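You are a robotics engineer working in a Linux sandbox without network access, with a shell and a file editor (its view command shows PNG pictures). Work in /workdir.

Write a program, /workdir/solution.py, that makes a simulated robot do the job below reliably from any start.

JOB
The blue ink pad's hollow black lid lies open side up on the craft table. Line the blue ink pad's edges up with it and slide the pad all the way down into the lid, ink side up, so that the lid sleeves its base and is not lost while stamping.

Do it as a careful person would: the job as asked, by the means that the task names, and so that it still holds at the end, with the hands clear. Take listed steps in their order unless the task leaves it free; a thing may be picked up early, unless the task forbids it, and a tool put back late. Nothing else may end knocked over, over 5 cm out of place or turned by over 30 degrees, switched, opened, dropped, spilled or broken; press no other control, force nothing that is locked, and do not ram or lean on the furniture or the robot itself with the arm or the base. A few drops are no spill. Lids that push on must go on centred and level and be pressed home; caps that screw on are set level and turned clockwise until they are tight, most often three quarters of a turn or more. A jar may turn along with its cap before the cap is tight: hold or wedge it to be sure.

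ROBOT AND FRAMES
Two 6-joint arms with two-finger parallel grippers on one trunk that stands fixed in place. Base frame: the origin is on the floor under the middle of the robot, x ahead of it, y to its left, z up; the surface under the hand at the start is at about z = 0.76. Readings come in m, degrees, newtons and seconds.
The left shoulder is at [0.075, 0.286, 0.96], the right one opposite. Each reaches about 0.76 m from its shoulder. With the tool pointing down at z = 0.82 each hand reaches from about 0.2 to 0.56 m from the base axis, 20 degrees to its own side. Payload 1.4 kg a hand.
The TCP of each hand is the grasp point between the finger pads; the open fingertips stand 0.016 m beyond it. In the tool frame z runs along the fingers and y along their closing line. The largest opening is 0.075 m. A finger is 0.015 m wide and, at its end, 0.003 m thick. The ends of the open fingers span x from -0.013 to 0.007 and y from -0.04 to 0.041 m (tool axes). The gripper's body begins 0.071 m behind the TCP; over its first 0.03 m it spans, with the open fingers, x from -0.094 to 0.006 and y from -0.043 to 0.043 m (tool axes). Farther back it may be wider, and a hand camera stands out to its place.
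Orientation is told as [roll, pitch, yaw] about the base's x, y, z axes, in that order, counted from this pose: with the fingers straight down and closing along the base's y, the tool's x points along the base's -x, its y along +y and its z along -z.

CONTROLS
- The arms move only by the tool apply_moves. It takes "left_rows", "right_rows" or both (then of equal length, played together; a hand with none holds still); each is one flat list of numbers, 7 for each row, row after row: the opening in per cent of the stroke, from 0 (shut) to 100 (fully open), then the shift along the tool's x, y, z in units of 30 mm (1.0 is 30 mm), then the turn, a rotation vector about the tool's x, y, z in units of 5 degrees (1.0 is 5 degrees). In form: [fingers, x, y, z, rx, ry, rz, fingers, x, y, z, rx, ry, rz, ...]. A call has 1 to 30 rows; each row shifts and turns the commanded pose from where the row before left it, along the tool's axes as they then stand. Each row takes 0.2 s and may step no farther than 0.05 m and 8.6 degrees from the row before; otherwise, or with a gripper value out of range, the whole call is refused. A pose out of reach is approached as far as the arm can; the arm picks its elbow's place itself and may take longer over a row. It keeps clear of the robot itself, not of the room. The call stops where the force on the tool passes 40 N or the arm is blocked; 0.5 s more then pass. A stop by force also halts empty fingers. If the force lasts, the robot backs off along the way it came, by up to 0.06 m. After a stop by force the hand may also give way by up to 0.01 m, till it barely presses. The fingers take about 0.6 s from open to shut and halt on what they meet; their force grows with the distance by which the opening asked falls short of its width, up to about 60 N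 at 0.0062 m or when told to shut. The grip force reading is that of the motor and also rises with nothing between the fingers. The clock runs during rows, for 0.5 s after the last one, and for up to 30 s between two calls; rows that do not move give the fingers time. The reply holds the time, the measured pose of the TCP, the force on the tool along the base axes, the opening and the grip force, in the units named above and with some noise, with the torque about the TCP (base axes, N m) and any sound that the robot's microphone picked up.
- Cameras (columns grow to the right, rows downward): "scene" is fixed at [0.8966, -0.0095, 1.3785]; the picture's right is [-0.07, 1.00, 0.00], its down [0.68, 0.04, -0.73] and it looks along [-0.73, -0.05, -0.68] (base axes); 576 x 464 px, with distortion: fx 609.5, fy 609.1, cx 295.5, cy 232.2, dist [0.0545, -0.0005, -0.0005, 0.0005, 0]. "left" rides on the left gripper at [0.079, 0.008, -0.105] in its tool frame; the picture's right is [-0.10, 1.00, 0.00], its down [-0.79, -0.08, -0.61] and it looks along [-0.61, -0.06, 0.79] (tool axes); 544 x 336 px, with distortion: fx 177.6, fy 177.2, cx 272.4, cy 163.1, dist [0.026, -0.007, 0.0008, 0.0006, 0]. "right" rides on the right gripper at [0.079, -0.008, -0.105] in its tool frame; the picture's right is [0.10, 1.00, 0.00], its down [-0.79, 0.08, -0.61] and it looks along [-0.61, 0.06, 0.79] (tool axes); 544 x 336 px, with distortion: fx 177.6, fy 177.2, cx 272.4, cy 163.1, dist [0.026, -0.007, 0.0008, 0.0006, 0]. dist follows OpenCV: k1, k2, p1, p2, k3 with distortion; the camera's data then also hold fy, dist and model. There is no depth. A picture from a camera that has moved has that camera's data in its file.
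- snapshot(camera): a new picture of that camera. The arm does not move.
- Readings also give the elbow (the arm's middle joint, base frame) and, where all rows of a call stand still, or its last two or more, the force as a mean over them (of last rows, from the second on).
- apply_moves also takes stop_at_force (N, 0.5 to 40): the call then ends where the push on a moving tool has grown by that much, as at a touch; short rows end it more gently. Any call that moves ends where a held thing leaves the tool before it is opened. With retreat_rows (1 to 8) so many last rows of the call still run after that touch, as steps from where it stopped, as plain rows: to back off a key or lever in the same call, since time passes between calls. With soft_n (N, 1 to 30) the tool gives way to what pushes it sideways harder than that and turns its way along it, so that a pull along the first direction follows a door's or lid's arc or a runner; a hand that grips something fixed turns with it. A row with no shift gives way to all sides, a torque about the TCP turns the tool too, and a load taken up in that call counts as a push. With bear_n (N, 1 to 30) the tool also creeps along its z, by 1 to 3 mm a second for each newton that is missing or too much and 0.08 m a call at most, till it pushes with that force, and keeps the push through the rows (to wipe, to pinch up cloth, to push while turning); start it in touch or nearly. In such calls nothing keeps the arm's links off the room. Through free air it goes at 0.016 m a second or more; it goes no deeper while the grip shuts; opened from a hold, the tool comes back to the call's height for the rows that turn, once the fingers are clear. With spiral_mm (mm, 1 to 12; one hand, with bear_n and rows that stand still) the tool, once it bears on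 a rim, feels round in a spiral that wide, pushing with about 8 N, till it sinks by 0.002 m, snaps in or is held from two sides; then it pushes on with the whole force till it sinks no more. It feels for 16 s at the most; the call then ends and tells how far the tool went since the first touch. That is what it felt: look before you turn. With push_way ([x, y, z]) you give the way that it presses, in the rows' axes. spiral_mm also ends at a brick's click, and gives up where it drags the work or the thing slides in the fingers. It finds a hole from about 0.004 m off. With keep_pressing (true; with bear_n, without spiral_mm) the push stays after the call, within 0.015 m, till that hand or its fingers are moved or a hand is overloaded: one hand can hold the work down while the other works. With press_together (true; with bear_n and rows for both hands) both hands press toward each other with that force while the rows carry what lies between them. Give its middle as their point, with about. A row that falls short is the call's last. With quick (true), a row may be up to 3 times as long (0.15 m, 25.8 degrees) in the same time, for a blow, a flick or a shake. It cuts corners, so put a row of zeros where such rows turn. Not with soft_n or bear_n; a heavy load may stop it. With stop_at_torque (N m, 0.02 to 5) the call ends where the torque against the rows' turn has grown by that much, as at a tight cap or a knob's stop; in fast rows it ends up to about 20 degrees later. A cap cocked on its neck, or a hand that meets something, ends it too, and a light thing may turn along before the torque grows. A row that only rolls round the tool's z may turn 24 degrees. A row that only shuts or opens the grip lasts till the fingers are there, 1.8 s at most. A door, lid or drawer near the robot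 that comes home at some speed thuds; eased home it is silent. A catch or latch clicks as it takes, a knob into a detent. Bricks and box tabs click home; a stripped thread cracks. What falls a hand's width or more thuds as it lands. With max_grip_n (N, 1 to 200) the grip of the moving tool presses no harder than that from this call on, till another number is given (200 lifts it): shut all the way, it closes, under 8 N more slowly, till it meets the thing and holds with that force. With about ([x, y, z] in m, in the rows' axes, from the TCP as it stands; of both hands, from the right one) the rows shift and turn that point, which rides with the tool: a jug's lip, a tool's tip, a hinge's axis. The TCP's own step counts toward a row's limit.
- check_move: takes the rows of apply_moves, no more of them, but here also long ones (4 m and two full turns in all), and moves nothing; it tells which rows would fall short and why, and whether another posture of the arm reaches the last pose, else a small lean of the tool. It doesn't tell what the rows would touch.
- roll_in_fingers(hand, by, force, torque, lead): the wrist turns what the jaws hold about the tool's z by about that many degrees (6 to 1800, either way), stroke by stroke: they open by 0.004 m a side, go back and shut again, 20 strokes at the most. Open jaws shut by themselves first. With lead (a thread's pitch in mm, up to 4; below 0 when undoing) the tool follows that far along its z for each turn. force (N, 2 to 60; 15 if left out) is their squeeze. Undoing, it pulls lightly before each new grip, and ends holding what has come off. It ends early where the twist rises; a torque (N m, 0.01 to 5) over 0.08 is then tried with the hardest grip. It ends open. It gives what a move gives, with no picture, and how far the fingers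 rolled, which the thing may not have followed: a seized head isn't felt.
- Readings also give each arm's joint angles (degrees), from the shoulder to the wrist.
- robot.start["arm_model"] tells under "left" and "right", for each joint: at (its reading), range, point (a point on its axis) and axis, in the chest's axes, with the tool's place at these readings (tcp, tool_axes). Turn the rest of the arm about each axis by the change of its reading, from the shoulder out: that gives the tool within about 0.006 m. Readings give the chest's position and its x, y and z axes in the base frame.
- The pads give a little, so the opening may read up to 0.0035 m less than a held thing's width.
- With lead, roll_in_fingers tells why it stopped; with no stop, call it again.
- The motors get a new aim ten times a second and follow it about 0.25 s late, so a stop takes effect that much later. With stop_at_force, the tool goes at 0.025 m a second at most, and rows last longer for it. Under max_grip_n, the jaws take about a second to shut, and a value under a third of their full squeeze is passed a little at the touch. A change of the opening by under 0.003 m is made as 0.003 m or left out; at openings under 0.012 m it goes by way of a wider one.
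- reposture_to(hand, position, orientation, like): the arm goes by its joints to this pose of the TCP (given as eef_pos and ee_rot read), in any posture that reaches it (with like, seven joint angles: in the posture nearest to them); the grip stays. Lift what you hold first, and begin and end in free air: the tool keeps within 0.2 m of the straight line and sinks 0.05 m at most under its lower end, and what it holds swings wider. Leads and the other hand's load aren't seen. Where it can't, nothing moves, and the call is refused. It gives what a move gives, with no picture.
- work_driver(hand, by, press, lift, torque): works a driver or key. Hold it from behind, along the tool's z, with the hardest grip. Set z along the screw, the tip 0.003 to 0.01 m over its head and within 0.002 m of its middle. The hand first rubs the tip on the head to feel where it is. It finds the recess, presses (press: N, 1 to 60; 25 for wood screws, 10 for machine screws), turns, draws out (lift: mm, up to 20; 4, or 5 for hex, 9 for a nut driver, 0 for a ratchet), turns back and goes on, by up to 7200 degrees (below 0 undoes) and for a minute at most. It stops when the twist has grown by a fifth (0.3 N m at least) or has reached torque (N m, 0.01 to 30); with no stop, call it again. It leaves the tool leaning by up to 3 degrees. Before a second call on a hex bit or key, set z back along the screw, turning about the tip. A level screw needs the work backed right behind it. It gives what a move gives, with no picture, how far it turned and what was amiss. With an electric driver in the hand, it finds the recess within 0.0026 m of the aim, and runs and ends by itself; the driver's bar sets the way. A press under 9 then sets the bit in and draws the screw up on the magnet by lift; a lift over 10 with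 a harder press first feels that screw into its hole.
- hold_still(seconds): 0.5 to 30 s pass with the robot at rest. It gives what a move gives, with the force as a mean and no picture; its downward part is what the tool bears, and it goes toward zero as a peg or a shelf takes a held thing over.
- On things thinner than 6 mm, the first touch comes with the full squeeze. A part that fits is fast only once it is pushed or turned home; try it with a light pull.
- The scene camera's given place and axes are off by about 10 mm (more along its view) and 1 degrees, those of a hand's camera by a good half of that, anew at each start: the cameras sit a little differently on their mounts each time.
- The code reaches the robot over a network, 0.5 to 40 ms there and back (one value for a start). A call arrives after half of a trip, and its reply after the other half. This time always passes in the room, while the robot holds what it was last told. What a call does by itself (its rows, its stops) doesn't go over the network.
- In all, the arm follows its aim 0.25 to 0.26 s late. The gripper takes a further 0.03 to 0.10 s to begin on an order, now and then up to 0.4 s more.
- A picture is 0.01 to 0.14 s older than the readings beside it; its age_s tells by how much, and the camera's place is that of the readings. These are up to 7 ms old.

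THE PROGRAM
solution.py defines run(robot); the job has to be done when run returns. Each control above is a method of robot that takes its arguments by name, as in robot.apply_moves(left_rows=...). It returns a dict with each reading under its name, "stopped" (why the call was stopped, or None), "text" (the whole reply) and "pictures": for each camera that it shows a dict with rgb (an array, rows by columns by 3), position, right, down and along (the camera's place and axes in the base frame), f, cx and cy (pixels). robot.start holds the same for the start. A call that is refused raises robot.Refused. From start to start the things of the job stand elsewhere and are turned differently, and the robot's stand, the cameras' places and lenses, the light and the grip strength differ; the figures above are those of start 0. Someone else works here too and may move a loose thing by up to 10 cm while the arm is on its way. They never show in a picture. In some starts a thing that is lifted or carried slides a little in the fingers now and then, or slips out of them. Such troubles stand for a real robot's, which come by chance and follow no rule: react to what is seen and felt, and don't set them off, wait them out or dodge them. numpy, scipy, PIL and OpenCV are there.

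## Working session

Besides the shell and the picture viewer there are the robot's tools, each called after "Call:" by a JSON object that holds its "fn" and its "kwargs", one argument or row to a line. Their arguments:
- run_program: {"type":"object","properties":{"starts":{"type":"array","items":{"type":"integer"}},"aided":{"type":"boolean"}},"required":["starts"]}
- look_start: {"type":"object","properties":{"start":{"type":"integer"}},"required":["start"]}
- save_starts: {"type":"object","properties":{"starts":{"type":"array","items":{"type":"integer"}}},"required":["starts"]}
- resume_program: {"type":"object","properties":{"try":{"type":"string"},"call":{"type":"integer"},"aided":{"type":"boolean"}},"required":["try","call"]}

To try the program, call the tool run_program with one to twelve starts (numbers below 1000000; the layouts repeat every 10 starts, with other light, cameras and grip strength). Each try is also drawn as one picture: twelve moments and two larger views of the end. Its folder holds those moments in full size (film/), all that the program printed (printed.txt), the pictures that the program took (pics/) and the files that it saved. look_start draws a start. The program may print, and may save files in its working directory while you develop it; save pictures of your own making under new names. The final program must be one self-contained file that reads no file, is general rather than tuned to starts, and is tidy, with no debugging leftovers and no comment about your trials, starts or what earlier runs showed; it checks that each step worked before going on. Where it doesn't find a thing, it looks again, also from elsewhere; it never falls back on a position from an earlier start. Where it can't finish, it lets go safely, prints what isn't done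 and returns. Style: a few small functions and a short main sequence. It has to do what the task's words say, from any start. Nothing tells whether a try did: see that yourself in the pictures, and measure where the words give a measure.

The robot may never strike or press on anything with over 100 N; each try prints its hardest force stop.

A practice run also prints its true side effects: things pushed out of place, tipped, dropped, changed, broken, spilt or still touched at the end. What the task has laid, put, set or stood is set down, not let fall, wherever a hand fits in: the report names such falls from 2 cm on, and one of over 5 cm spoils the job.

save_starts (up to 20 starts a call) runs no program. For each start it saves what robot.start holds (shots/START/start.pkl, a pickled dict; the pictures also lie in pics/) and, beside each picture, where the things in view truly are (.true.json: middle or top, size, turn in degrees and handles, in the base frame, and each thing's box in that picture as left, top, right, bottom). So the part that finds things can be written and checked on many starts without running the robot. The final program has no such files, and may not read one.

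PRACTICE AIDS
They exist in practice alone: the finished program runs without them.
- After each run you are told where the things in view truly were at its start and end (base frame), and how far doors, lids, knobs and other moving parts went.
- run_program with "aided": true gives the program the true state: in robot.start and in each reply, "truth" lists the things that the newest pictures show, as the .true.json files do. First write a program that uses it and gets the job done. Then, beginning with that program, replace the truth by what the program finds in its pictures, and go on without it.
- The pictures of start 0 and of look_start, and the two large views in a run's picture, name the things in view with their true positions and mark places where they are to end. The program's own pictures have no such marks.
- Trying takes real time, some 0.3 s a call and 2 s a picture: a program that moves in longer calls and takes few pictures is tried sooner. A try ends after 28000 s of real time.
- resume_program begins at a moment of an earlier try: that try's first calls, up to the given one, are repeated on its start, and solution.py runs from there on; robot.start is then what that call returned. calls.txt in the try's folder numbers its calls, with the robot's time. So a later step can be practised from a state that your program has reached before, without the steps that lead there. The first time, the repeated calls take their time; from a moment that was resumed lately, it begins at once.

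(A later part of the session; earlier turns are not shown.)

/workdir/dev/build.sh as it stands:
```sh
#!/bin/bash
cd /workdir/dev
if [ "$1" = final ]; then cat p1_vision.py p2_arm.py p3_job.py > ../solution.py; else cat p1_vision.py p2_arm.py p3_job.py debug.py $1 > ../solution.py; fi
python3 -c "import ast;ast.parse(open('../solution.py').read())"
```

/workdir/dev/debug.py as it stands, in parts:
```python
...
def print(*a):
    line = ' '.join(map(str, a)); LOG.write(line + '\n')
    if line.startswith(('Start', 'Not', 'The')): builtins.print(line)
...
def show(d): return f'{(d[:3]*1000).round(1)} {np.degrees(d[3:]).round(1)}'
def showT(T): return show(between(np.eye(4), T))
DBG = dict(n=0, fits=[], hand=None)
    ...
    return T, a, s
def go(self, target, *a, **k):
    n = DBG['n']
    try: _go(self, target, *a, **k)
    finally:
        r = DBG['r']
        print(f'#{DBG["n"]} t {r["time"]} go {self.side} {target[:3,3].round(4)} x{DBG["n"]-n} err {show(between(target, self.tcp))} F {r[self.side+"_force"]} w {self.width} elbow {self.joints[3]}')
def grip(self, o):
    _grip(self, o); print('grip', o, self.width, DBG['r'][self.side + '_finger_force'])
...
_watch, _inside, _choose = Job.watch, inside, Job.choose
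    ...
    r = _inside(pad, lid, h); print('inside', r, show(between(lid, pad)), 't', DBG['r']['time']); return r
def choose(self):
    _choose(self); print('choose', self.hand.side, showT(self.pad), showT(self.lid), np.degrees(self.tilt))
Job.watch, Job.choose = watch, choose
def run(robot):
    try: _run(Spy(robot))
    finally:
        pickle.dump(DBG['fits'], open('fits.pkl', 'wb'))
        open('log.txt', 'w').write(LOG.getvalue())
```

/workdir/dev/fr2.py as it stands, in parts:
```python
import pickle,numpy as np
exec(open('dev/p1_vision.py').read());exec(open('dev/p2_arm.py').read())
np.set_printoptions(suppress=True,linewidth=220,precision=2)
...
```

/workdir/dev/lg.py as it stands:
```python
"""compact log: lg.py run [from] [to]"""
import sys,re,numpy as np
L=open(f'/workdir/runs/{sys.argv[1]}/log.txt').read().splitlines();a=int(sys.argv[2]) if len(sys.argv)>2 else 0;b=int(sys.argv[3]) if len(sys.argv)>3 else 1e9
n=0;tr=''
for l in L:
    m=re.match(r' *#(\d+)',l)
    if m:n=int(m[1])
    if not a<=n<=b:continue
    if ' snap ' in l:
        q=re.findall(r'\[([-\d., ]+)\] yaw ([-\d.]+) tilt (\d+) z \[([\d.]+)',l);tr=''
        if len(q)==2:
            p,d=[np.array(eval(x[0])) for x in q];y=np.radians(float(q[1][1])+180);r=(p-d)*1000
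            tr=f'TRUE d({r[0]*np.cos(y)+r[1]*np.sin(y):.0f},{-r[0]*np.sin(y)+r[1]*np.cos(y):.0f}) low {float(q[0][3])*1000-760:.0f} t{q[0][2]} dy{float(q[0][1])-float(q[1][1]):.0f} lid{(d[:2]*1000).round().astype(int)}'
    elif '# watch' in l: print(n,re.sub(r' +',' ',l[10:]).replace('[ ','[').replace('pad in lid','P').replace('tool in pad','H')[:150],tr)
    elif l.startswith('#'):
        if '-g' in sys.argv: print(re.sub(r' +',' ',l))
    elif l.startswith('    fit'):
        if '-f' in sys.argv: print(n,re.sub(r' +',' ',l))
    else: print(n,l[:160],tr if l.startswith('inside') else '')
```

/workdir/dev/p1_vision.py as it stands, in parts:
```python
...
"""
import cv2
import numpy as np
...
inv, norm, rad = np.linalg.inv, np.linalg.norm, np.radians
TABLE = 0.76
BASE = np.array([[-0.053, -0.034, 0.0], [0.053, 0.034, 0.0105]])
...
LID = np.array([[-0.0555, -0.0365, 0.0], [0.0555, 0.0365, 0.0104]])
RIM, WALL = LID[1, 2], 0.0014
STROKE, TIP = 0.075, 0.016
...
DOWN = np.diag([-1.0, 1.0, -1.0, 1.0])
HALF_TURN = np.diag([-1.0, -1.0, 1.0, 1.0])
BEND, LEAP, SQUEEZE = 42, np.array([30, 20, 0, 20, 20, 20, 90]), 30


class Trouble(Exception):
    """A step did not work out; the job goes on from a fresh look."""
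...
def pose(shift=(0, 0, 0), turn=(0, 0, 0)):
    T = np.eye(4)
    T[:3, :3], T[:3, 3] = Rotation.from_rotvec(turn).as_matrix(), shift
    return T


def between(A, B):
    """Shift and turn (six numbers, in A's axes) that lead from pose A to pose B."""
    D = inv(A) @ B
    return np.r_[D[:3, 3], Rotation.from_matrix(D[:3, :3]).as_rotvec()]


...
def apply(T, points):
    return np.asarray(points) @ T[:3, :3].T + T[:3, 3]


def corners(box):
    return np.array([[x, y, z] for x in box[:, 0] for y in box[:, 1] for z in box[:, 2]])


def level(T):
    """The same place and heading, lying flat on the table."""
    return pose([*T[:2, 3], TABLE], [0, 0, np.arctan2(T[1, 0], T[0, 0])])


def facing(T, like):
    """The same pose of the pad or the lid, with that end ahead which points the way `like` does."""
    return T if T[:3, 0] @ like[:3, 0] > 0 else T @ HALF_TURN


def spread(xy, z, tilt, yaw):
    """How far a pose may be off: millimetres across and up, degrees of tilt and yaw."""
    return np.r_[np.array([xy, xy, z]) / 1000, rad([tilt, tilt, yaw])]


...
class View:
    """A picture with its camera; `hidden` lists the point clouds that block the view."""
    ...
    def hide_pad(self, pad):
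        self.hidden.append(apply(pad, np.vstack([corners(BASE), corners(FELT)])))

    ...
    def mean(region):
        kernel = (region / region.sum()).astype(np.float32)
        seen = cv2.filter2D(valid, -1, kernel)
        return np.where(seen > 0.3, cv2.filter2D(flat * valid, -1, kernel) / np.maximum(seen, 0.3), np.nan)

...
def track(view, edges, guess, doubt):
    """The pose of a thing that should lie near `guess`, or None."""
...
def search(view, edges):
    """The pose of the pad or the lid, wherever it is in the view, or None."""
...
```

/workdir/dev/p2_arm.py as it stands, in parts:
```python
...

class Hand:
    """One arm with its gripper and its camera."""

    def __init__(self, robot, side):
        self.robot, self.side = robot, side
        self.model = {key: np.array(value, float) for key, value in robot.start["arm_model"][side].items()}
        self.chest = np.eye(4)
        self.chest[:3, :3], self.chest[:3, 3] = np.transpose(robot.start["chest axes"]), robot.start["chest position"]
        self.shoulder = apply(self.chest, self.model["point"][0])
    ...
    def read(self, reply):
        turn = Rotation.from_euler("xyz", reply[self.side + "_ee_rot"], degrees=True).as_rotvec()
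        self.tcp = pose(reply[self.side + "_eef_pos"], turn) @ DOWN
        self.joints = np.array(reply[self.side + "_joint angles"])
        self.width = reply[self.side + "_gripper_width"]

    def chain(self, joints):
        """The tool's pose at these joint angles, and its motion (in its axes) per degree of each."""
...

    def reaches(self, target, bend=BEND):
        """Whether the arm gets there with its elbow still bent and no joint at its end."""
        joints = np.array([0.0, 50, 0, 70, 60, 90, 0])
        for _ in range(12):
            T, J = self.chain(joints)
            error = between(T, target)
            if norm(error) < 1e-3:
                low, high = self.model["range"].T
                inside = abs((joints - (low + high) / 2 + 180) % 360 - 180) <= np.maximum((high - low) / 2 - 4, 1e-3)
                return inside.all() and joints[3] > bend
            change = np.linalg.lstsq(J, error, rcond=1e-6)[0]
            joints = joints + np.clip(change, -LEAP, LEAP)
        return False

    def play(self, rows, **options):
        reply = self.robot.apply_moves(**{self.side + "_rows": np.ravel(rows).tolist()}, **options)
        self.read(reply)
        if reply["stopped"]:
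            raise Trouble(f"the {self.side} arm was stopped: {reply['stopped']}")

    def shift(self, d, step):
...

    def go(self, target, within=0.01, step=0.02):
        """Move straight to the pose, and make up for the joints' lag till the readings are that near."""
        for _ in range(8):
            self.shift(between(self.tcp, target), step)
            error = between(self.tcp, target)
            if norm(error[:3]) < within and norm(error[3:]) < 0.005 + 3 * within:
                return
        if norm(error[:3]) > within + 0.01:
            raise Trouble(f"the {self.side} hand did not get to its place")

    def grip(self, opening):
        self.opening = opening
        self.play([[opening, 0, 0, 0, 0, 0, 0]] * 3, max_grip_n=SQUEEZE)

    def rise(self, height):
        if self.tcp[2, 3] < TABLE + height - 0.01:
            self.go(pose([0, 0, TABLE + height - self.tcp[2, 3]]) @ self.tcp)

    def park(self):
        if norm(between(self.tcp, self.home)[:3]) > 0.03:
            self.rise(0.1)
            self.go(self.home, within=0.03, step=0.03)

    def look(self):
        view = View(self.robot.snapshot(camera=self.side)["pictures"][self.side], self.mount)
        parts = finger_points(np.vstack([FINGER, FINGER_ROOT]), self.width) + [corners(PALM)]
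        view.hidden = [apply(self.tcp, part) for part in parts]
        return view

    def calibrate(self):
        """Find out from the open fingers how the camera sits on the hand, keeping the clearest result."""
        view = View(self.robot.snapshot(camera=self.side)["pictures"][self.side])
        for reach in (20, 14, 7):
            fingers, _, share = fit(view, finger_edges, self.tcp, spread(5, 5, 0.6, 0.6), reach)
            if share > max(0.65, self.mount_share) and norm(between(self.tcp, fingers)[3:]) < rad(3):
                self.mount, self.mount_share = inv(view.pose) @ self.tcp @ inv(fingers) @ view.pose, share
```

```bash
cd /workdir && cp -r dev dev_v1 && python3 - <<'E'
s=open('dev/p1_vision.py').read()
old=s[s.index('def level(T):'):s.index('def facing(')]
s=s.replace(old,'''def upright(T, lid):
    """The same place and heading, level with the lid."""
    D = inv(lid) @ T
    return lid @ pose(D[:3, 3], [0, 0, np.arctan2(D[1, 0], D[0, 0])])


''')
s=s.replace("BEND, LEAP, SQUEEZE = 42, np.array([30, 20, 0, 20, 20, 20, 90]), 30\n","")
open('dev/p1_vision.py','w').write(s)

s=open('dev/p2_arm.py').read()
s=s.replace('''class Hand:''','''BEND, SLACK = 42, 1.6  # degrees: the least bend of the elbow, the play of the shoulder
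LEAP = np.array([30, 20, 0, 20, 20, 20, 90])
SQUEEZE = 40


class Hand:''',1)
s=s.replace('''    def reaches(self''','''    def shoulder_turn(self, d):
        """How far the shoulder turns, forward and down, for a small shift and turn of the tool."""
        return np.linalg.lstsq(self.chain(self.joints)[1], d, rcond=1e-6)[0][1]

    def reaches(self''',1)
s=s.replace('''        reply = self.robot.apply_moves(**{self.side + "_rows": np.ravel(rows).tolist()}, **options)
''','''        try:
            reply = self.robot.apply_moves(**{self.side + "_rows": np.ravel(rows).tolist()}, **options)
        except self.robot.Refused as refusal:
            raise Trouble(f"a move was refused: {refusal}")
''',1)
old=s[s.index('    def go(self'):s.index('    def grip(')]
s=s.replace(old,'''    def go(self, target, within=0.01, step=0.02):
        """Move straight to the pose, and make up for the joints' lag till the readings are that near.

        The shoulder sticks, so a slight nod of the wrist does its share of a correction.
        """
        self.shift(between(self.tcp, target), step)
        for _ in range(6):
            error = between(self.tcp, target)
            if norm(error[:3]) < within and norm(error[3:]) < rad(0.9) + 2 * within:
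                return
            nod = 0.7 * np.r_[0, 0, 0, self.chain(self.joints)[1][3:, 1]]
            self.shift(error - nod * np.clip(self.shoulder_turn(error) / self.shoulder_turn(nod), -1, 1), step)
        if norm(between(self.tcp, target)[:3]) > within + 0.01:
            raise Trouble(f"the {self.side} hand did not get to its place")

    def take_up_slack(self):
        """Start the shoulder turning back, so that the hand will not sag when it is drawn in."""
        self.shift(-SLACK * self.chain(self.joints)[1][:, 1], 0.006)

''')
open('dev/p2_arm.py','w').write(s)
E
cat > dev/p3_job.py <<'E'


# ---------------------------------------------------------------- planning

HOLD = 0.0045  # the fingertips' height over the pad's underside
DIP, INSET, TIGHT = 0.0035, 0.0045, 0.0012  # the low corner's depth under the rim; its gaps, open and shut
LEAN, PITCH, SLANT = rad([6, 3.5, 30])
ASTRAY = 0.035  # how far from its place the lid may be left


def grasp(tilt, shift=0.0, height=HOLD):
    """The tool's pose in the frame of the pad, fingertips on the upper half of its base."""
    tips = pose([shift, 0, height + 0.005 * abs(np.sin(tilt))])
    return tips @ DOWN @ pose(turn=[0, tilt, 0]) @ pose([0, 0, -TIP])


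def stance(hand, pad, lid):
    """The tool's pose in the frame of the pad for looking and pushing: slanting away from the shoulder."""
    x, y, _ = apply(inv(pad), hand.shoulder)
    quarter = np.round(np.arctan2(-y, -x) / rad(90)) * rad(90)
    return inv(pad) @ upright(pad, lid) @ pose(turn=[0, 0, quarter]) @ grasp(-SLANT)


def dipped(side, lean, pitch, gaps, depth):
    """The pad's pose in the frame of the lid, its low corner `depth` under the rim and `gaps` from the walls."""
    spot = (LID[1, :2] - WALL - gaps - max(depth, 0) * np.tan([pitch, lean])) * [-1, side]
    return pose([*spot, RIM - depth], [-side * lean, -pitch, 0]) @ pose(BASE[1] * [1, -side, 0])


def way_in(hand, lid, tool):
    """Which long edge goes in first, how far it leans, and how far the lid must come to be in reach."""
    side = np.sign(apply(inv(lid), hand.shoulder)[1])
    for lean in rad(np.arange(2, 33, 2)):
        if hand.reaches(lid @ dipped(side, lean, PITCH, np.array([INSET, 0.010]), -0.009) @ tool):
            for drag in np.arange(0, 0.13, 0.006):
                if hand.reaches(lid @ dipped(side, 0, 0, np.array([0, -drag]), HOLD) @ tool):
                    return side, lean, drag
            break
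    return None


def beside(lid, points):
    """Whether all the points are beside or above the lid."""
    points = apply(inv(lid), points)
    return not ((abs(points[:, :2]) < LID[1, :2]).all(axis=1) & (points[:, 2] < RIM + 0.001)).any()


def finger_room(pad, lid):
    """Where along the pad, and how high, the open fingers can stand clear of the lid; or None."""
    x, y = np.meshgrid([-0.009, 0, 0.009], [-0.042, -0.038, -0.034, 0.034, 0.038, 0.042])
    for height in HOLD + np.array([0, 0.001, 0.002]):
        for shift in (0, 0.012, -0.012, 0.024, -0.024, 0.036, -0.036):
            if beside(lid, apply(pad, np.c_[x.ravel() + shift, y.ravel(), np.full(x.size, height)])):
                return shift, height
    return None


def holds(hand, pad, lid):
    """The grasps with which this hand can do the job, each with its cost."""
    room = finger_room(pad, lid)
    for tilt in np.linspace(-SLANT, SLANT, 7) if room else ():
        tool = grasp(tilt, *room)
        way = hand.reaches(pad @ tool) and way_in(hand, facing(lid, pad), tool)
        if way:
            yield way[2] + 0.04 * abs(tilt), hand, pad, tool


def overlap(pad, lid):
    """Whether the pad covers a part of the lid or nearly touches it."""
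    return all((abs(apply(inv(B), A[:3, 3])[:2]) < LID[1, :2] + abs((inv(B) @ A)[:2, :2]) @ LID[1, :2] + 0.01).all()
               for A, B in ((pad, lid), (lid, pad)))


def inside(pad, lid, height):
    """Whether the pad lies level between the lid's walls, its underside below `height`."""
    under = apply(inv(lid) @ pad, corners(BASE)[::2])
    return (abs(under[:, :2]) < LID[1, :2] + 0.001).all() and under[:, 2].mean() < height and np.ptp(under[:, 2]) < 0.005


# ---------------------------------------------------------------- the job

class Job:
    """What is known of the pad and the lid, and the steps that bring them together."""

    def __init__(self, robot):
        self.robot = robot
        self.hands = [Hand(robot, side) for side in ("left", "right")]
        self.hand = self.pad = self.lid = None
        self.tool = self.held = None  # the tool's planned pose on the pad; the pad's pose in the fingers
        self.spot = None  # where the pad last lay on the table
        self.astray = np.zeros(3)  # how far the robot has moved the lid
        self.side = self.lean = self.pitch = 0
        self.seated = False

    def views(self):
        """Pictures of the table, from ever more places."""
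        if self.hand:
            yield self.hand.look()
        for hand in self.hands:
            hand.park()
        yield View(self.robot.snapshot(camera="scene")["pictures"]["scene"])
        for x, y in ((0.40, 0.05), (0.33, 0.16), (0.46, 0.16)):
            for hand in self.hands:
                hand.go(pose([x, y * np.sign(hand.shoulder[1]), TABLE + 0.17]) @ DOWN)
                view = hand.look()
                hand.park()
                yield view

    def find(self):
        """Rough places of the pad and the lid; a lid that does not show lies under the pad."""
        pad = lid = None
        for view in self.views():
            pad = search(view, pad_edges) if pad is None else pad
            if pad is not None and self.lid is not None and overlap(pad, self.lid):
                lid = self.lid
            lid = search(view, lid_edges) if lid is None else lid
            if pad is not None and lid is not None:
                break
        if pad is None:
            raise Trouble("the pad is nowhere to be seen")
        self.pad, self.lid = pad, pad if lid is None else lid

    def choose(self):
        """Settle on the hand and the grasp that suit the job best; whether there is one."""
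        ways = [way for hand in self.hands for end in (self.pad, self.pad @ HALF_TURN) for way in holds(hand, end, self.lid)]
        if ways:
            _, self.hand, self.pad, self.tool = min(ways, key=lambda way: way[0] + 0.004 * (way[1] is not self.hand))
        else:
            self.hand = min(self.hands, key=lambda h: norm(h.shoulder - self.pad[:3, 3]) + 0.03 * (h is not self.hand))
            self.tool = stance(self.hand, self.pad, self.lid)
        self.lid = facing(self.lid, self.pad)
        return bool(ways)

    def hover(self, height, place):
        for hand in self.hands:
            if hand is not self.hand or norm(between(hand.tcp, place @ self.tool)[3:]) > rad(120):
                hand.park()
        self.hand.go(pose([0, 0, height]) @ place @ self.tool)

    def inspect(self):
        """Measure the pad, and the lid if it is under it, from close above."""
        hand = self.hand
        for height, back in ((0.06, 0), (0.04, 0), (0.10, 0), (0.05, 0.08)):
            if hand.mount_share < 0.8:
                self.hover(height, pose([-back, 0, 0]) @ self.pad)
                hand.calibrate()
        if not hand.mount_share:
            raise Trouble("the fingers cannot be made out")
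        self.hover(0.06, self.pad)
        view = hand.look()
        pad = track(view, pad_edges, self.pad, spread(20, 15, 5, 5))
        if pad is None:
            raise Trouble("the pad is not where it was")
        view.hide_pad(pad)
        lid = pad @ inv(self.pad) @ self.lid
        if overlap(pad, lid):
            lid = track(view, lid_edges, lid, spread(15, 10, 4, 5))
        self.pad, self.lid = pad, lid
        if lid is None:
            raise Trouble("the lid is not where it was")
        self.seated = inside(pad, lid, WALL + 0.0025)

    def follow(self, doubt):
        pad = track(self.hand.look(), pad_edges, self.pad, doubt)
        if pad is None:
            raise Trouble("the pad is not where it was")
        self.pad = pad

    def come_down(self, tool):
        """Lower the tool to this pose on the pad, measuring the pad anew on the way."""
        for height, within in ((0.035, 0.005), (0.02, 0.003), (0.011, 0.002), (0.004, 0.002), (0, 0.0013)):
            self.hand.go(self.pad @ pose([0, 0, height]) @ tool, within, step=0.006)
            self.follow(spread(3, 3, 0.7, 1))

    def take(self):
        """Grip the pad by its base and lift it just over the height of the rim."""
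        hand = self.hand
        self.come_down(self.tool)
        if self.spot is None or not overlap(self.pad, self.lid):
            self.spot = upright(self.pad, self.lid)
        hand.grip(0)
        if abs(hand.width - 2 * BASE[1, 1]) > 0.003:
            raise Trouble("the fingers did not close on the pad's base")
        self.held = inv(hand.tcp) @ self.pad
        hand.go(pose([0, 0, 0.022]) @ hand.tcp, 0.003, step=0.006)

    def room(self):
        """How far the pad's underside stands out under the fingertips."""
        return apply(inv(self.held), [[-0.006, 0, TIP], [0.006, 0, TIP]])[:, 2].min()

    def aim(self, lean, gaps, depth):
        return self.lid @ dipped(self.side, lean, self.pitch, np.array(gaps), depth) @ inv(self.held)

    def corner(self):
        """The gaps between the pad's low corner and the lid's two walls there, and the corner's depth."""
        x, y, z = apply(inv(self.lid) @ self.hand.tcp @ self.held, BASE[1] * [-1, self.side, 0])
        overhang = max(RIM - z, 0) * np.tan([self.pitch, self.lean])
        return LID[1, :2] - WALL - [-x, self.side * y] - overhang, RIM - z

    def watch(self, doubt):
        """Measure the pad in the hand and the lid anew; whether the lid is still where it was."""
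        view, tcp = self.hand.look(), self.hand.tcp
        pad = track(view, pad_edges, tcp @ self.held, np.r_[0.003, 0.0007, 0.0015, rad([0.3, 2, 0.4])])
        if pad is not None:
            self.pad, self.held = pad, inv(tcp) @ pad
        if pad is None or self.hand.width < 2 * BASE[1, 1] - 0.004 or self.room() > BASE[1, 2] - 0.003:
            raise Trouble("the pad slipped in the fingers")
        view.hide_pad(pad)
        lid = track(view, lid_edges, self.lid, doubt)
        stayed = lid is not None
        if not stayed:
            lid = search(view, lid_edges)
        if lid is None:
            raise Trouble("the lid is not to be seen")
        self.lid = facing(lid, self.lid)
        return stayed

    def carry(self):
        """Bring the pad over the lid from the side, from where the lid can be seen."""
        for _ in range(3):
            for across, depth, doubt in ((-0.085, -0.016, spread(15, 8, 2, 4)), (-0.045, -0.012, spread(4, 2, 0.7, 1)),
                                         (-0.015, -0.010, spread(2, 1, 0.4, 0.7)), (0.010, -0.009, spread(2, 1, 0.4, 0.7))):
                way = way_in(self.hand, self.lid, inv(self.held))
                if way is None:
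                    raise Trouble("the lid is out of reach with this grip")
                self.side, self.lean, self.pitch = *way[:2], PITCH
                self.hand.go(self.aim(self.lean, [INSET, across], depth), 0.004, step=0.008)
                if not self.watch(doubt):
                    break
            else:
                return
        raise Trouble("the lid does not stay in its place")

    def draw(self, gaps, depth, least, most=np.inf):
        """Move the low corner one step; where it passes a wall, the lid comes with it.

        The arm holds its height well only while the shoulder keeps turning back,
        so the pad takes on the lean, between `least` and `most`, that sees to that.
        """
        hand, start = self.hand, self.lid
        out = (hand.tcp[:3, 3] - hand.shoulder) * [1, 1, 0]
        now, more = (hand.shoulder_turn(between(hand.tcp, pose(0.0012 * out / norm(out)) @ self.aim(lean, gaps, depth)))
                     for lean in (self.lean, self.lean + rad(1)))
        change = rad(np.clip(now / max(now - more, 0.05), -3, 3))
        self.lean = max(least, min(most, self.lean + change))
        hand.shift(between(hand.tcp, self.aim(self.lean, gaps, depth)), 0.006)
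        gaps, depth = self.corner()
        if depth > 0:
            self.lid = self.lid @ pose([*np.minimum(gaps, 0) * [1, -self.side], 0])
        self.astray += (self.lid - start)[:3, 3]
        if not self.watch(spread(2, 0.7, 0.25, 1)):
            raise Trouble("the lid got away from the pad")

    def dip(self):
        """Lower one corner of the pad into the lid."""
        self.hand.take_up_slack()
        for across, depth, least in ((0.009, -0.006, 0), (0.008, -0.002, 0), (0.007, 0.001, LEAN - rad(1)), (0.005, DIP, LEAN)):
            self.draw([INSET, across], depth, least)

    def line_up(self):
        """Lay the pad's edges against the lid's walls, one after the other, and bring it level between them."""
        pushes = 0
        while self.lean > rad(1):
            (along, across), depth = self.corner()
            if pushes > 8 or depth < 0 and min(along, across) < 0:
                raise Trouble("the edges do not line up")
            pushes += 1
            if across > TIGHT:
                self.draw([max(along, 0), -0.0015], DIP, LEAN if self.pitch else self.lean)
            elif self.lean > LEAN + rad(3):
                self.draw([np.clip(along, 0, INSET), -0.010], DIP, LEAN, self.lean - rad(0.5))
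                pushes = 0
            elif self.pitch and along > TIGHT:
                self.draw([-0.002, 0], DIP, LEAN)
            elif self.pitch:
                self.pitch = 0
                self.draw([-0.002, -0.002], DIP, LEAN)
            else:
                self.draw([0, -0.007], self.room() - 0.0005, 0, self.lean - rad(0.5))
                pushes = 0

    def sink(self):
        """Slide the pad down till the fingertips are at the rim, and let it settle."""
        self.draw([0.0005, -0.001], self.room(), 0, self.lean)
        if not inside(self.pad, self.lid, RIM - 0.0015):
            raise Trouble("the pad is not between the lid's walls")
        self.let_go()
        self.hand.rise(0.08)

    def push(self, wish, least=0.0):
        """Slide the pad with the shut fingertips, along that one of its axes which best follows the wish."""
        hand, flat = self.hand, upright(self.pad, self.lid)
        self.tool = stance(hand, self.pad, self.lid)
        x, y = np.meshgrid([-0.009, 0, 0.009], [-0.009, 0, 0.009])
        ways = []
        for way in np.array([[1, 0, 0], [-1, 0, 0], [0, 1, 0], [0, -1, 0]]):
            behind = pose(-way * (LID[1] + 0.013))
            tips = apply(self.pad @ behind, np.c_[x.ravel(), y.ravel(), np.full(x.size, HOLD)])
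            if beside(self.lid, tips) and hand.reaches(self.pad @ behind @ self.tool, BEND - 8):
                ways.append((wish @ flat[:3, :3] @ way, flat[:3, :3] @ way, behind @ self.tool))
        if not ways:
            raise Trouble("there is no getting behind the pad")
        length, way, tool = max(ways, key=lambda choice: choice[0])
        length = max(length + 0.002, least)
        self.inspect()
        hand.grip(0)
        self.come_down(tool)
        start, back = self.pad, (self.pad @ tool - self.pad)[:3, 3] + 0.008 * way
        for _ in range(3 + int(length / 0.010)):
            step = min(0.012, length - way @ (self.pad - start)[:3, 3])
            if step > 0.001:
                self.pad = pose(step * way) @ self.pad
                hand.go(pose(self.pad[:3, 3] + back - hand.tcp[:3, 3]) @ hand.tcp, 0.003, step=0.006)
                self.follow(spread(6, 2, 1, 3))
        if self.seated:
            self.lid = self.pad @ inv(start) @ self.lid
            self.astray += (self.pad - start)[:3, 3]
        hand.go(pose([0, 0, 0.02] - 0.01 * way) @ hand.tcp, step=0.006)
        hand.rise(0.08)
        self.let_go()

    def nudge(self):
        """Slide a pad that cannot be gripped: home if it hangs on the rim, else off the lid or nearer."""
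        to_lid, nearer = (self.lid - self.pad)[:3, 3], self.hand.shoulder - self.pad[:3, 3]
        if norm(to_lid[:2]) < 0.015 and norm(between(self.lid, self.pad)[5]) < rad(8):
            self.push(to_lid)
        else:
            wish = -to_lid if overlap(self.pad, self.lid) else nearer
            self.push(0.04 * wish / norm(wish), least=0.04)

    def set_down(self):
        """Put the pad back on the table, clear of the lid, if it is still held."""
        hand = self.hand
        if self.held is not None and hand.width > 2 * BASE[1, 1] - 0.004:
            spot = facing(self.spot, self.pad)
            away = (spot - self.lid)[:3, 3] * [1, 1, 0] - [0.01, 0, 0]
            while overlap(spot, self.lid):
                spot = pose(0.005 * away / norm(away)) @ spot
            for place in (pose([0, 0, 0.02]) @ hand.tcp, *(spot @ pose([0, 0, z]) @ inv(self.held) for z in (0.024, 0.004))):
                hand.go(place, 0.004, step=0.008)

    def let_go(self):
        self.held = None
        self.hand.grip(100)

    def back_off(self):
        """Get the hand free and clear, whatever else goes wrong."""
        for step in (self.set_down, self.let_go, lambda: self.hand.rise(0.08)) if self.hand else ():
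            with suppress(Trouble):
                step()


def run(robot):
    job = Job(robot)
    for _ in range(14):
        try:
            job.find()
            job.choose()
            job.inspect()
            if job.seated and norm(job.astray) < ASTRAY:
                break
            if job.seated:
                job.push(-job.astray)
            elif job.choose():
                job.inspect()
                job.take()
                job.carry()
                job.dip()
                job.line_up()
                job.sink()
            else:
                job.nudge()
        except Trouble as trouble:
            print(f"Starting over: {trouble}.")
            job.back_off()
    for hand in job.hands:
        with suppress(Trouble):
            hand.park()
    if not job.seated:
        print("Not done: the pad is not seated in its lid.")
    elif norm(job.astray) >= ASTRAY:
        print("Not done: the pad is seated, but the lid is not back in its place.")
    else:
        print("The pad is seated in its lid.")
E
sed -i 's/^import cv2$/from contextlib import suppress\n\nimport cv2/' dev/p1_vision.py
python3 - <<'E'
s=open('/workdir/dev/debug.py').read()
s=s.replace('''def choose(self):
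    _choose(self); print('choose', self.hand.side, showT(self.pad), showT(self.lid), np.degrees(self.tilt))
''','''def choose(self):
    r = _choose(self); print('choose', r, self.hand.side, showT(self.pad), showT(self.lid), show(between(DOWN, self.tool))); return r
_draw, _push = Job.draw, Job.push
def draw(self, gaps, depth, *a):
    q = self.hand.joints.copy()
    try: _draw(self, gaps, depth, *a)
    finally: print(f'#{DBG["n"]} draw {(np.array(gaps)*1000).round(1)} {depth*1000:.1f} dq {(self.hand.joints-q).round(1)} elbow {self.hand.joints[3]} F {DBG["r"][self.hand.side+"_force"]} astray {(self.astray*1000).round()}')
def push(self, wish, least=0.):
    print('push', (wish*1000).round(), least); _push(self, wish, least); print('pushed; astray', (self.astray*1000).round())
Job.draw, Job.push = draw, push
''')
open('/workdir/dev/debug.py','w').write(s)
s=open('/workdir/dev/lg.py').read()
s=s.replace("a=int(sys.argv[2]) if len(sys.argv)>2 else 0;b=int(sys.argv[3]) if len(sys.argv)>3 else 1e9","A=[x for x in sys.argv if x[0]!='-'];a=int(A[2]) if len(A)>2 else 0;b=int(A[3]) if len(A)>3 else 1e9")
s=s.replace("if '-g' in sys.argv:","if '-g' in sys.argv or ('-d' in sys.argv and ' draw ' in l):")
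open('/workdir/dev/lg.py','w').write(s)
E
cat dev/t7.py; dev/build.sh
```

```text
for f in('p1_vision.py','p2_arm.py','p3_job.py'):exec(open(f).read())
import pickle,time,types
s=pickle.load(open('../shots/0/start.pkl','rb'))
rb=types.SimpleNamespace(start=s)
H=[Hand(rb,k) for k in('left','right')]
for lid in [(0.53,-0.021),(0.566,-0.057),(0.53,0.12),(0.53,0.05),(0.495,0.085),(0.636,0.156)]:
    t0=time.time()
    L=pose([*lid,.76],[0,0,rad(75)]);P=pose([lid[0]-.12,lid[1]-.092,.76],[0,0,rad(45)])
    h,p,l,t=choose(H,P,L);w=way_in(h,l,grasp(t))
    print(lid,h.side,p[:2,0].round(2),np.degrees(t),w[0],np.degrees(w[1]),w[2],time.time()-t0)
```

```bash
cd /workdir/dev && cat > t7.py <<'E'
for f in('p1_vision.py','p2_arm.py','p3_job.py'):exec(open(f).read())
import pickle,time,types
s=pickle.load(open('../shots/0/start.pkl','rb'))
rb=types.SimpleNamespace(start=s)
for lid,pad in [((0.53,-0.021),None),((0.566,-0.057),None),((0.53,0.12),None),((0.53,0.05),None),((0.495,0.085),None),((0.636,0.156),None),((0.617,-0.001),(0.41,-0.113)),((0.70,0.12),(0.516,0.064)),((0.636,0.156),(0.6,0.0)),((0.62,0.05),(0.41,-0.042))]:
    t0=time.time();j=Job(rb)
    j.lid=pose([*lid,.76],[0,0,rad(75)]);j.pad=pose([*(pad or (lid[0]-.12,lid[1]-.092)),.76],[0,0,rad(45)])
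    ok=j.choose();w=way_in(j.hand,j.lid,j.tool)
    print(lid,pad,ok,j.hand.side,j.pad[:2,0].round(2),np.degrees(between(DOWN,j.tool)[3:]).round(),w and (w[0],np.degrees(w[1]).round(),w[2]),round(time.time()-t0,1))
E
python3 t7.py
```

```text
(0.53, -0.021) None True right [0.71 0.71] [  0. -20.   0.] (np.float64(1.0), np.float64(2.0), np.float64(0.0)) 0.2
(0.566, -0.057) None True right [0.71 0.71] [  0. -30.   0.] (np.float64(1.0), np.float64(2.0), np.float64(0.0)) 0.3
(0.53, 0.12) None True left [0.71 0.71] [0. 0. 0.] (np.float64(1.0), np.float64(2.0), np.float64(0.0)) 0.3
(0.53, 0.05) None True left [0.71 0.71] [0. 0. 0.] (np.float64(1.0), np.float64(6.0), np.float64(0.012)) 0.6
(0.495, 0.085) None True left [0.71 0.71] [0. 0. 0.] (np.float64(1.0), np.float64(2.0), np.float64(0.0)) 0.3
(0.636, 0.156) None True left [-0.71 -0.71] [0. 0. 0.] (np.float64(-1.0), np.float64(20.0), np.float64(0.078)) 0.8
(0.617, -0.001) (0.41, -0.113) True right [0.71 0.71] [  0. -30.   0.] (np.float64(1.0), np.float64(18.0), np.float64(0.07200000000000001)) 0.5
(0.7, 0.12) (0.516, 0.064) False left [0.71 0.71] [ 24. -24.  88.] (np.float64(1.0), np.float64(16.0), np.float64(0.06)) 0.6
(0.636, 0.156) (0.6, 0.0) False right [0.71 0.71] [  0. -30.   0.] None 0.1
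(0.62, 0.05) (0.41, -0.042) True left [0.71 0.71] [0. 0. 0.] (np.float64(1.0), np.float64(24.0), np.float64(0.096)) 1.6
```

Call:
{"fn": "run_program", "kwargs": {
  "starts": [20,23,26,29],
  "aided": true
}}

```text
start 20: the program ran to its end; ended at 404 s after 484 calls; force stops 0; side effects: blue pad lid was pushed out of place; picture: runs/011_start20/film.png
truly, at the start (base frame, m): ink pad middle [0.41, -0.113, 0.767], turned -135.0 degrees; ink pad lid middle [0.53, -0.021, 0.765], turned -105.0 degrees; fine paint brush middle [0.492, -0.388, 0.763], turned -41.0 degrees; thin paint brush middle [0.5, -0.408, 0.764], turned -38.0 degrees; medium paint brush middle [0.52, -0.401, 0.765], turned -45.0 degrees; thick paint brush middle [0.494, -0.427, 0.766], turned -30.0 degrees; narrow brush towel middle [0.523, -0.412, 0.76], its own corners [[0.468, -0.304, 0.76], [0.413, -0.362, 0.76], [0.578, -0.52, 0.762], [0.633, -0.463, 0.761]], 100% lying open; practice card middle [0.601, -0.262, 0.76], turned -131.0 degrees; bottom-edge tape strip middle [0.36, -0.53, 0.764], turned -121.0 degrees
truly, at the end (base frame, m): ink pad middle [0.473, -0.072, 0.768], turned -105.0 degrees; ink pad lid middle [0.474, -0.072, 0.765], turned -105.0 degrees; bottom-edge tape strip middle [0.36, -0.53, 0.764], turned -121.0 degrees; white wax crayon middle [0.418, -0.552, 0.768], turned 48.0 degrees; left-edge tape strip middle [0.449, -0.521, 0.764], turned 149.0 degrees; fine paint brush middle [0.492, -0.388, 0.763], turned -41.0 degrees; large craft mat middle [0.41, -0.57, 0.761], turned -133.0 degrees; watercolour card middle [0.419, -0.566, 0.764], turned -121.0 degrees; thick paint brush middle [0.494, -0.427, 0.766], turned -30.0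 degrees; small craft mat middle [0.421, -0.568, 0.762], turned -121.0 degrees; thin paint brush middle [0.5, -0.408, 0.764], turned -38.0 degrees; medium paint brush middle [0.52, -0.401, 0.765], turned -45.0 degrees; crimson paint pan middle [0.24, -0.641, 0.766], turned -146.0 degrees; right-edge tape strip middle [0.392, -0.614, 0.764], turned 149.0 degrees; mixing flap middle [0.174, -0.629, 0.771], turned to 180.0 degrees (shut 0.0, open 180.0); narrow brush towel middle [0.523, -0.412, 0.76], its own corners [[0.468, -0.304, 0.76], [0.413, -0.362, 0.76], [0.578, -0.52, 0.762], [0.633, -0.463, 0.761]], 100% lying open
truly, parts that move: mixing flap turns from 0 (shut) to 180 (open) degrees: 180 at the start, 180 to 180 on the way, 180 at the end
Starting over: the edges do not line up.
Starting over: the edges do not line up.
Starting over: the lid is not to be seen.
Starting over: the edges do not line up.
Starting over: the edges do not line up.
Starting over: the edges do not line up.
The pad is seated in its lid.

start 23: the program ran to its end; ended at 225 s after 240 calls; force stops 0; side effects: none; picture: runs/011_start23/film.png
truly, at the start (base frame, m): ink pad middle [0.41, -0.042, 0.767], turned -135.0 degrees; ink pad lid middle [0.53, 0.05, 0.765], turned -105.0 degrees; fine paint brush middle [0.492, -0.317, 0.763], turned -41.0 degrees; thin paint brush middle [0.5, -0.337, 0.764], turned -38.0 degrees; medium paint brush middle [0.52, -0.33, 0.765], turned -45.0 degrees; thick paint brush middle [0.494, -0.357, 0.766], turned -30.0 degrees; practice card middle [0.601, -0.191, 0.76], turned -131.0 degrees; narrow brush towel middle [0.523, -0.342, 0.76], its own corners [[0.468, -0.234, 0.76], [0.413, -0.291, 0.76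], [0.578, -0.45, 0.762], [0.633, -0.392, 0.761]], 100% lying open; bottom-edge tape strip middle [0.36, -0.459, 0.764], turned -121.0 degrees; left-edge tape strip middle [0.449, -0.45, 0.764], turned 149.0 degrees; white wax crayon middle [0.418, -0.482, 0.768], turned 48.0 degrees; watercolour card middle [0.419, -0.496, 0.764], turned -121.0 degrees; large craft mat middle [0.41, -0.499, 0.761], turned -133.0 degrees; small craft mat middle [0.421, -0.497, 0.762], turned -121.0 degrees; flat greeting card middle [0.686, -0.078, 0.76], turned -138.0 degrees
truly, at the end (base frame, m): ink pad middle [0.533, 0.04, 0.768], turned -101.0 degrees; ink pad lid middle [0.533, 0.04, 0.765], turned -101.0 degrees; bottom-edge tape strip middle [0.36, -0.459, 0.764], turned -121.0 degrees; white wax crayon middle [0.418, -0.482, 0.768], turned 48.0 degrees; large craft mat middle [0.41, -0.499, 0.761], turned -133.0 degrees; watercolour card middle [0.419, -0.496, 0.764], turned -121.0 degrees; crimson paint pan middle [0.24, -0.57, 0.766], turned -146.0 degrees; small craft mat middle [0.421, -0.497, 0.762], turned -121.0 degrees; left-edge tape strip middle [0.449, -0.45, 0.764], turned 149.0 degrees; mixing flap middle [0.175, -0.558, 0.771], turned to 180.0 degrees (shut 0.0, open 180.0); right-edge tape strip middle [0.392, -0.543, 0.764], turned 149.0 degrees; dark violet paint pan middle [0.223, -0.582, 0.766], turned -146.0 degrees; teal paint pan middle [0.259, -0.6, 0.766], turned -146.0 degrees; orange pan of yellow paint middle [0.207, -0.592, 0.766], turned -146.0 degrees; ochre paint pan middle [0.242, -0.611, 0.766], turned -146.0 degrees; pink paint pan middle [0.189, -0.605, 0.766], turned -146.0 degrees
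truly, parts that move: mixing flap turns from 0 (shut) to 180 (open) degrees: 180 at the start, 180 to 180 on the way, 180 at the end
Starting over: the left arm was stopped: stopped in row 17 (left hand): the held thing left the tool; the commanded pose is now the measured one.
Starting over: the pad slipped in the fingers.
The pad is seated in its lid.

start 26: the program ran to its end; ended at 106 s after 129 calls; force stops 0; side effects: none; picture: runs/011_start26/film.png
truly, at the start (base frame, m): ink pad middle [0.375, -0.007, 0.767], turned -135.0 degrees; ink pad lid middle [0.495, 0.085, 0.765], turned -105.0 degrees; fine paint brush middle [0.457, -0.282, 0.763], turned -41.0 degrees; practice card middle [0.566, -0.155, 0.76], turned -131.0 degrees; thin paint brush middle [0.465, -0.302, 0.764], turned -38.0 degrees; medium paint brush middle [0.485, -0.295, 0.765], turned -45.0 degrees; thick paint brush middle [0.458, -0.321, 0.766], turned -30.0 degrees; narrow brush towel middle [0.488, -0.306, 0.76], its own corners [[0.433, -0.198, 0.76], [0.378, -0.255, 0.76], [0.543, -0.414, 0.762], [0.598, -0.357, 0.761]], 100% lying open; flat greeting card middle [0.651, -0.042, 0.76], turned -138.0 degrees; bottom-edge tape strip middle [0.325, -0.424, 0.764], turned -121.0 degrees; left-edge tape strip middle [0.414, -0.414, 0.764], turned 149.0 degrees; white wax crayon middle [0.382, -0.446, 0.768], turned 48.0 degrees; watercolour card middle [0.384, -0.46, 0.764], turned -121.0 degrees; small craft mat middle [0.385, -0.462, 0.762], turned -121.0 degrees; large craft mat middle [0.375, -0.464, 0.761], turned -133.0 degrees; sketching pencil middle [0.644, -0.318, 0.763], turned -53.0 degrees
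truly, at the end (base frame, m): ink pad middle [0.498, 0.084, 0.768], turned -104.0 degrees; ink pad lid middle [0.497, 0.085, 0.765], turned -104.0 degrees; bottom-edge tape strip middle [0.325, -0.424, 0.764], turned -121.0 degrees; white wax crayon middle [0.382, -0.446, 0.768], turned 48.0 degrees; large craft mat middle [0.375, -0.464, 0.761], turned -133.0 degrees; watercolour card middle [0.384, -0.46, 0.764], turned -121.0 degrees; small craft mat middle [0.385, -0.462, 0.762], turned -121.0 degrees; right-edge tape strip middle [0.357, -0.508, 0.764], turned 149.0 degrees; left-edge tape strip middle [0.414, -0.414, 0.764], turned 149.0 degrees; crimson paint pan middle [0.205, -0.535, 0.766], turned -146.0 degrees; dark violet paint pan middle [0.188, -0.546, 0.766], turned -146.0 degrees; teal paint pan middle [0.224, -0.564, 0.766], turned -146.0 degrees; mixing flap middle [0.139, -0.522, 0.771], turned to 180.0 degrees (shut 0.0, open 180.0); ochre paint pan middle [0.207, -0.575, 0.766], turned -146.0 degrees; orange pan of yellow paint middle [0.172, -0.557, 0.766], turned -146.0 degrees; top-edge tape strip middle [0.443, -0.496, 0.764], turned -121.0 degrees
truly, parts that move: mixing flap turns from 0 (shut) to 180 (open) degrees: 180 at the start, 180 to 180 on the way, 180 at the end
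The pad is seated in its lid.

start 29: the program ran to its end; ended at 734 s after 683 calls; force stops 0; side effects: none; picture: runs/011_start29/film.png
truly, at the start (base frame, m): ink pad middle [0.516, 0.064, 0.767], turned -135.0 degrees; ink pad lid middle [0.636, 0.156, 0.765], turned -105.0 degrees; bottom-edge tape strip middle [0.466, -0.353, 0.764], turned -121.0 degrees; fine paint brush middle [0.598, -0.211, 0.763], turned -41.0 degrees; thin paint brush middle [0.606, -0.231, 0.764], turned -38.0 degrees
truly, at the end (base frame, m): ink pad middle [0.51, 0.117, 0.767], turned -126.0 degrees; ink pad lid middle [0.647, 0.155, 0.765], turned -96.0 degrees; mixing flap middle [0.281, -0.452, 0.771], turned to 180.0 degrees (shut 0.0, open 180.0); dark violet paint pan middle [0.329, -0.476, 0.766], turned -146.0 degrees; crimson paint pan middle [0.346, -0.464, 0.766], turned -146.0 degrees; orange pan of yellow paint middle [0.313, -0.486, 0.766], turned -146.0 degrees; pink paint pan middle [0.295, -0.499, 0.766], turned -146.0 degrees; dark indigo paint pan middle [0.281, -0.508, 0.766], turned -146.0 degrees; watercolour tin middle [0.317, -0.505, 0.766], turned -146.0 degrees; brown paint pan middle [0.268, -0.517, 0.766], turned -146.0 degrees; ochre paint pan middle [0.349, -0.505, 0.766], turned -146.0 degrees; teal paint pan middle [0.365, -0.494, 0.766], turned -146.0 degrees; blue paint pan middle [0.334, -0.515, 0.766], turned -146.0 degrees; olive pan of lemon paint middle [0.319, -0.525, 0.766], turned -146.0 degrees; red paint pan middle [0.305, -0.534, 0.766], turned -146.0 degrees; dark green paint pan middle [0.289, -0.545, 0.766], turned -146.0 degrees
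truly, parts that move: mixing flap turns from 0 (shut) to 180 (open) degrees: 180 at the start, 180 to 180 on the way, 180 at the end
Starting over: the lid is not to be seen.
Starting over: the left arm was stopped: stopped in row 10 (left hand): the held thing left the tool; the commanded pose is now the measured one.
Starting over: the edges do not line up.
Starting over: the left arm was stopped: stopped in row 4 (left hand): the held thing left the tool; the commanded pose is now the measured one.
Starting over: the pad slipped in the fingers.
Starting over: the edges do not line up.
Starting over: the edges do not line up.
Starting over: the pad slipped in the fingers.
Starting over: the left arm was stopped: stopped in row 8 (left hand): the held thing left the tool; the commanded pose is now the measured one.
Starting over: the edges do not line up.
Starting over: the pad slipped in the fingers.
Starting over: the pad slipped in the fingers.
Starting over: the lid is not to be seen.
Starting over: the edges do not line up.
Not done: the pad is not seated in its lid.
```

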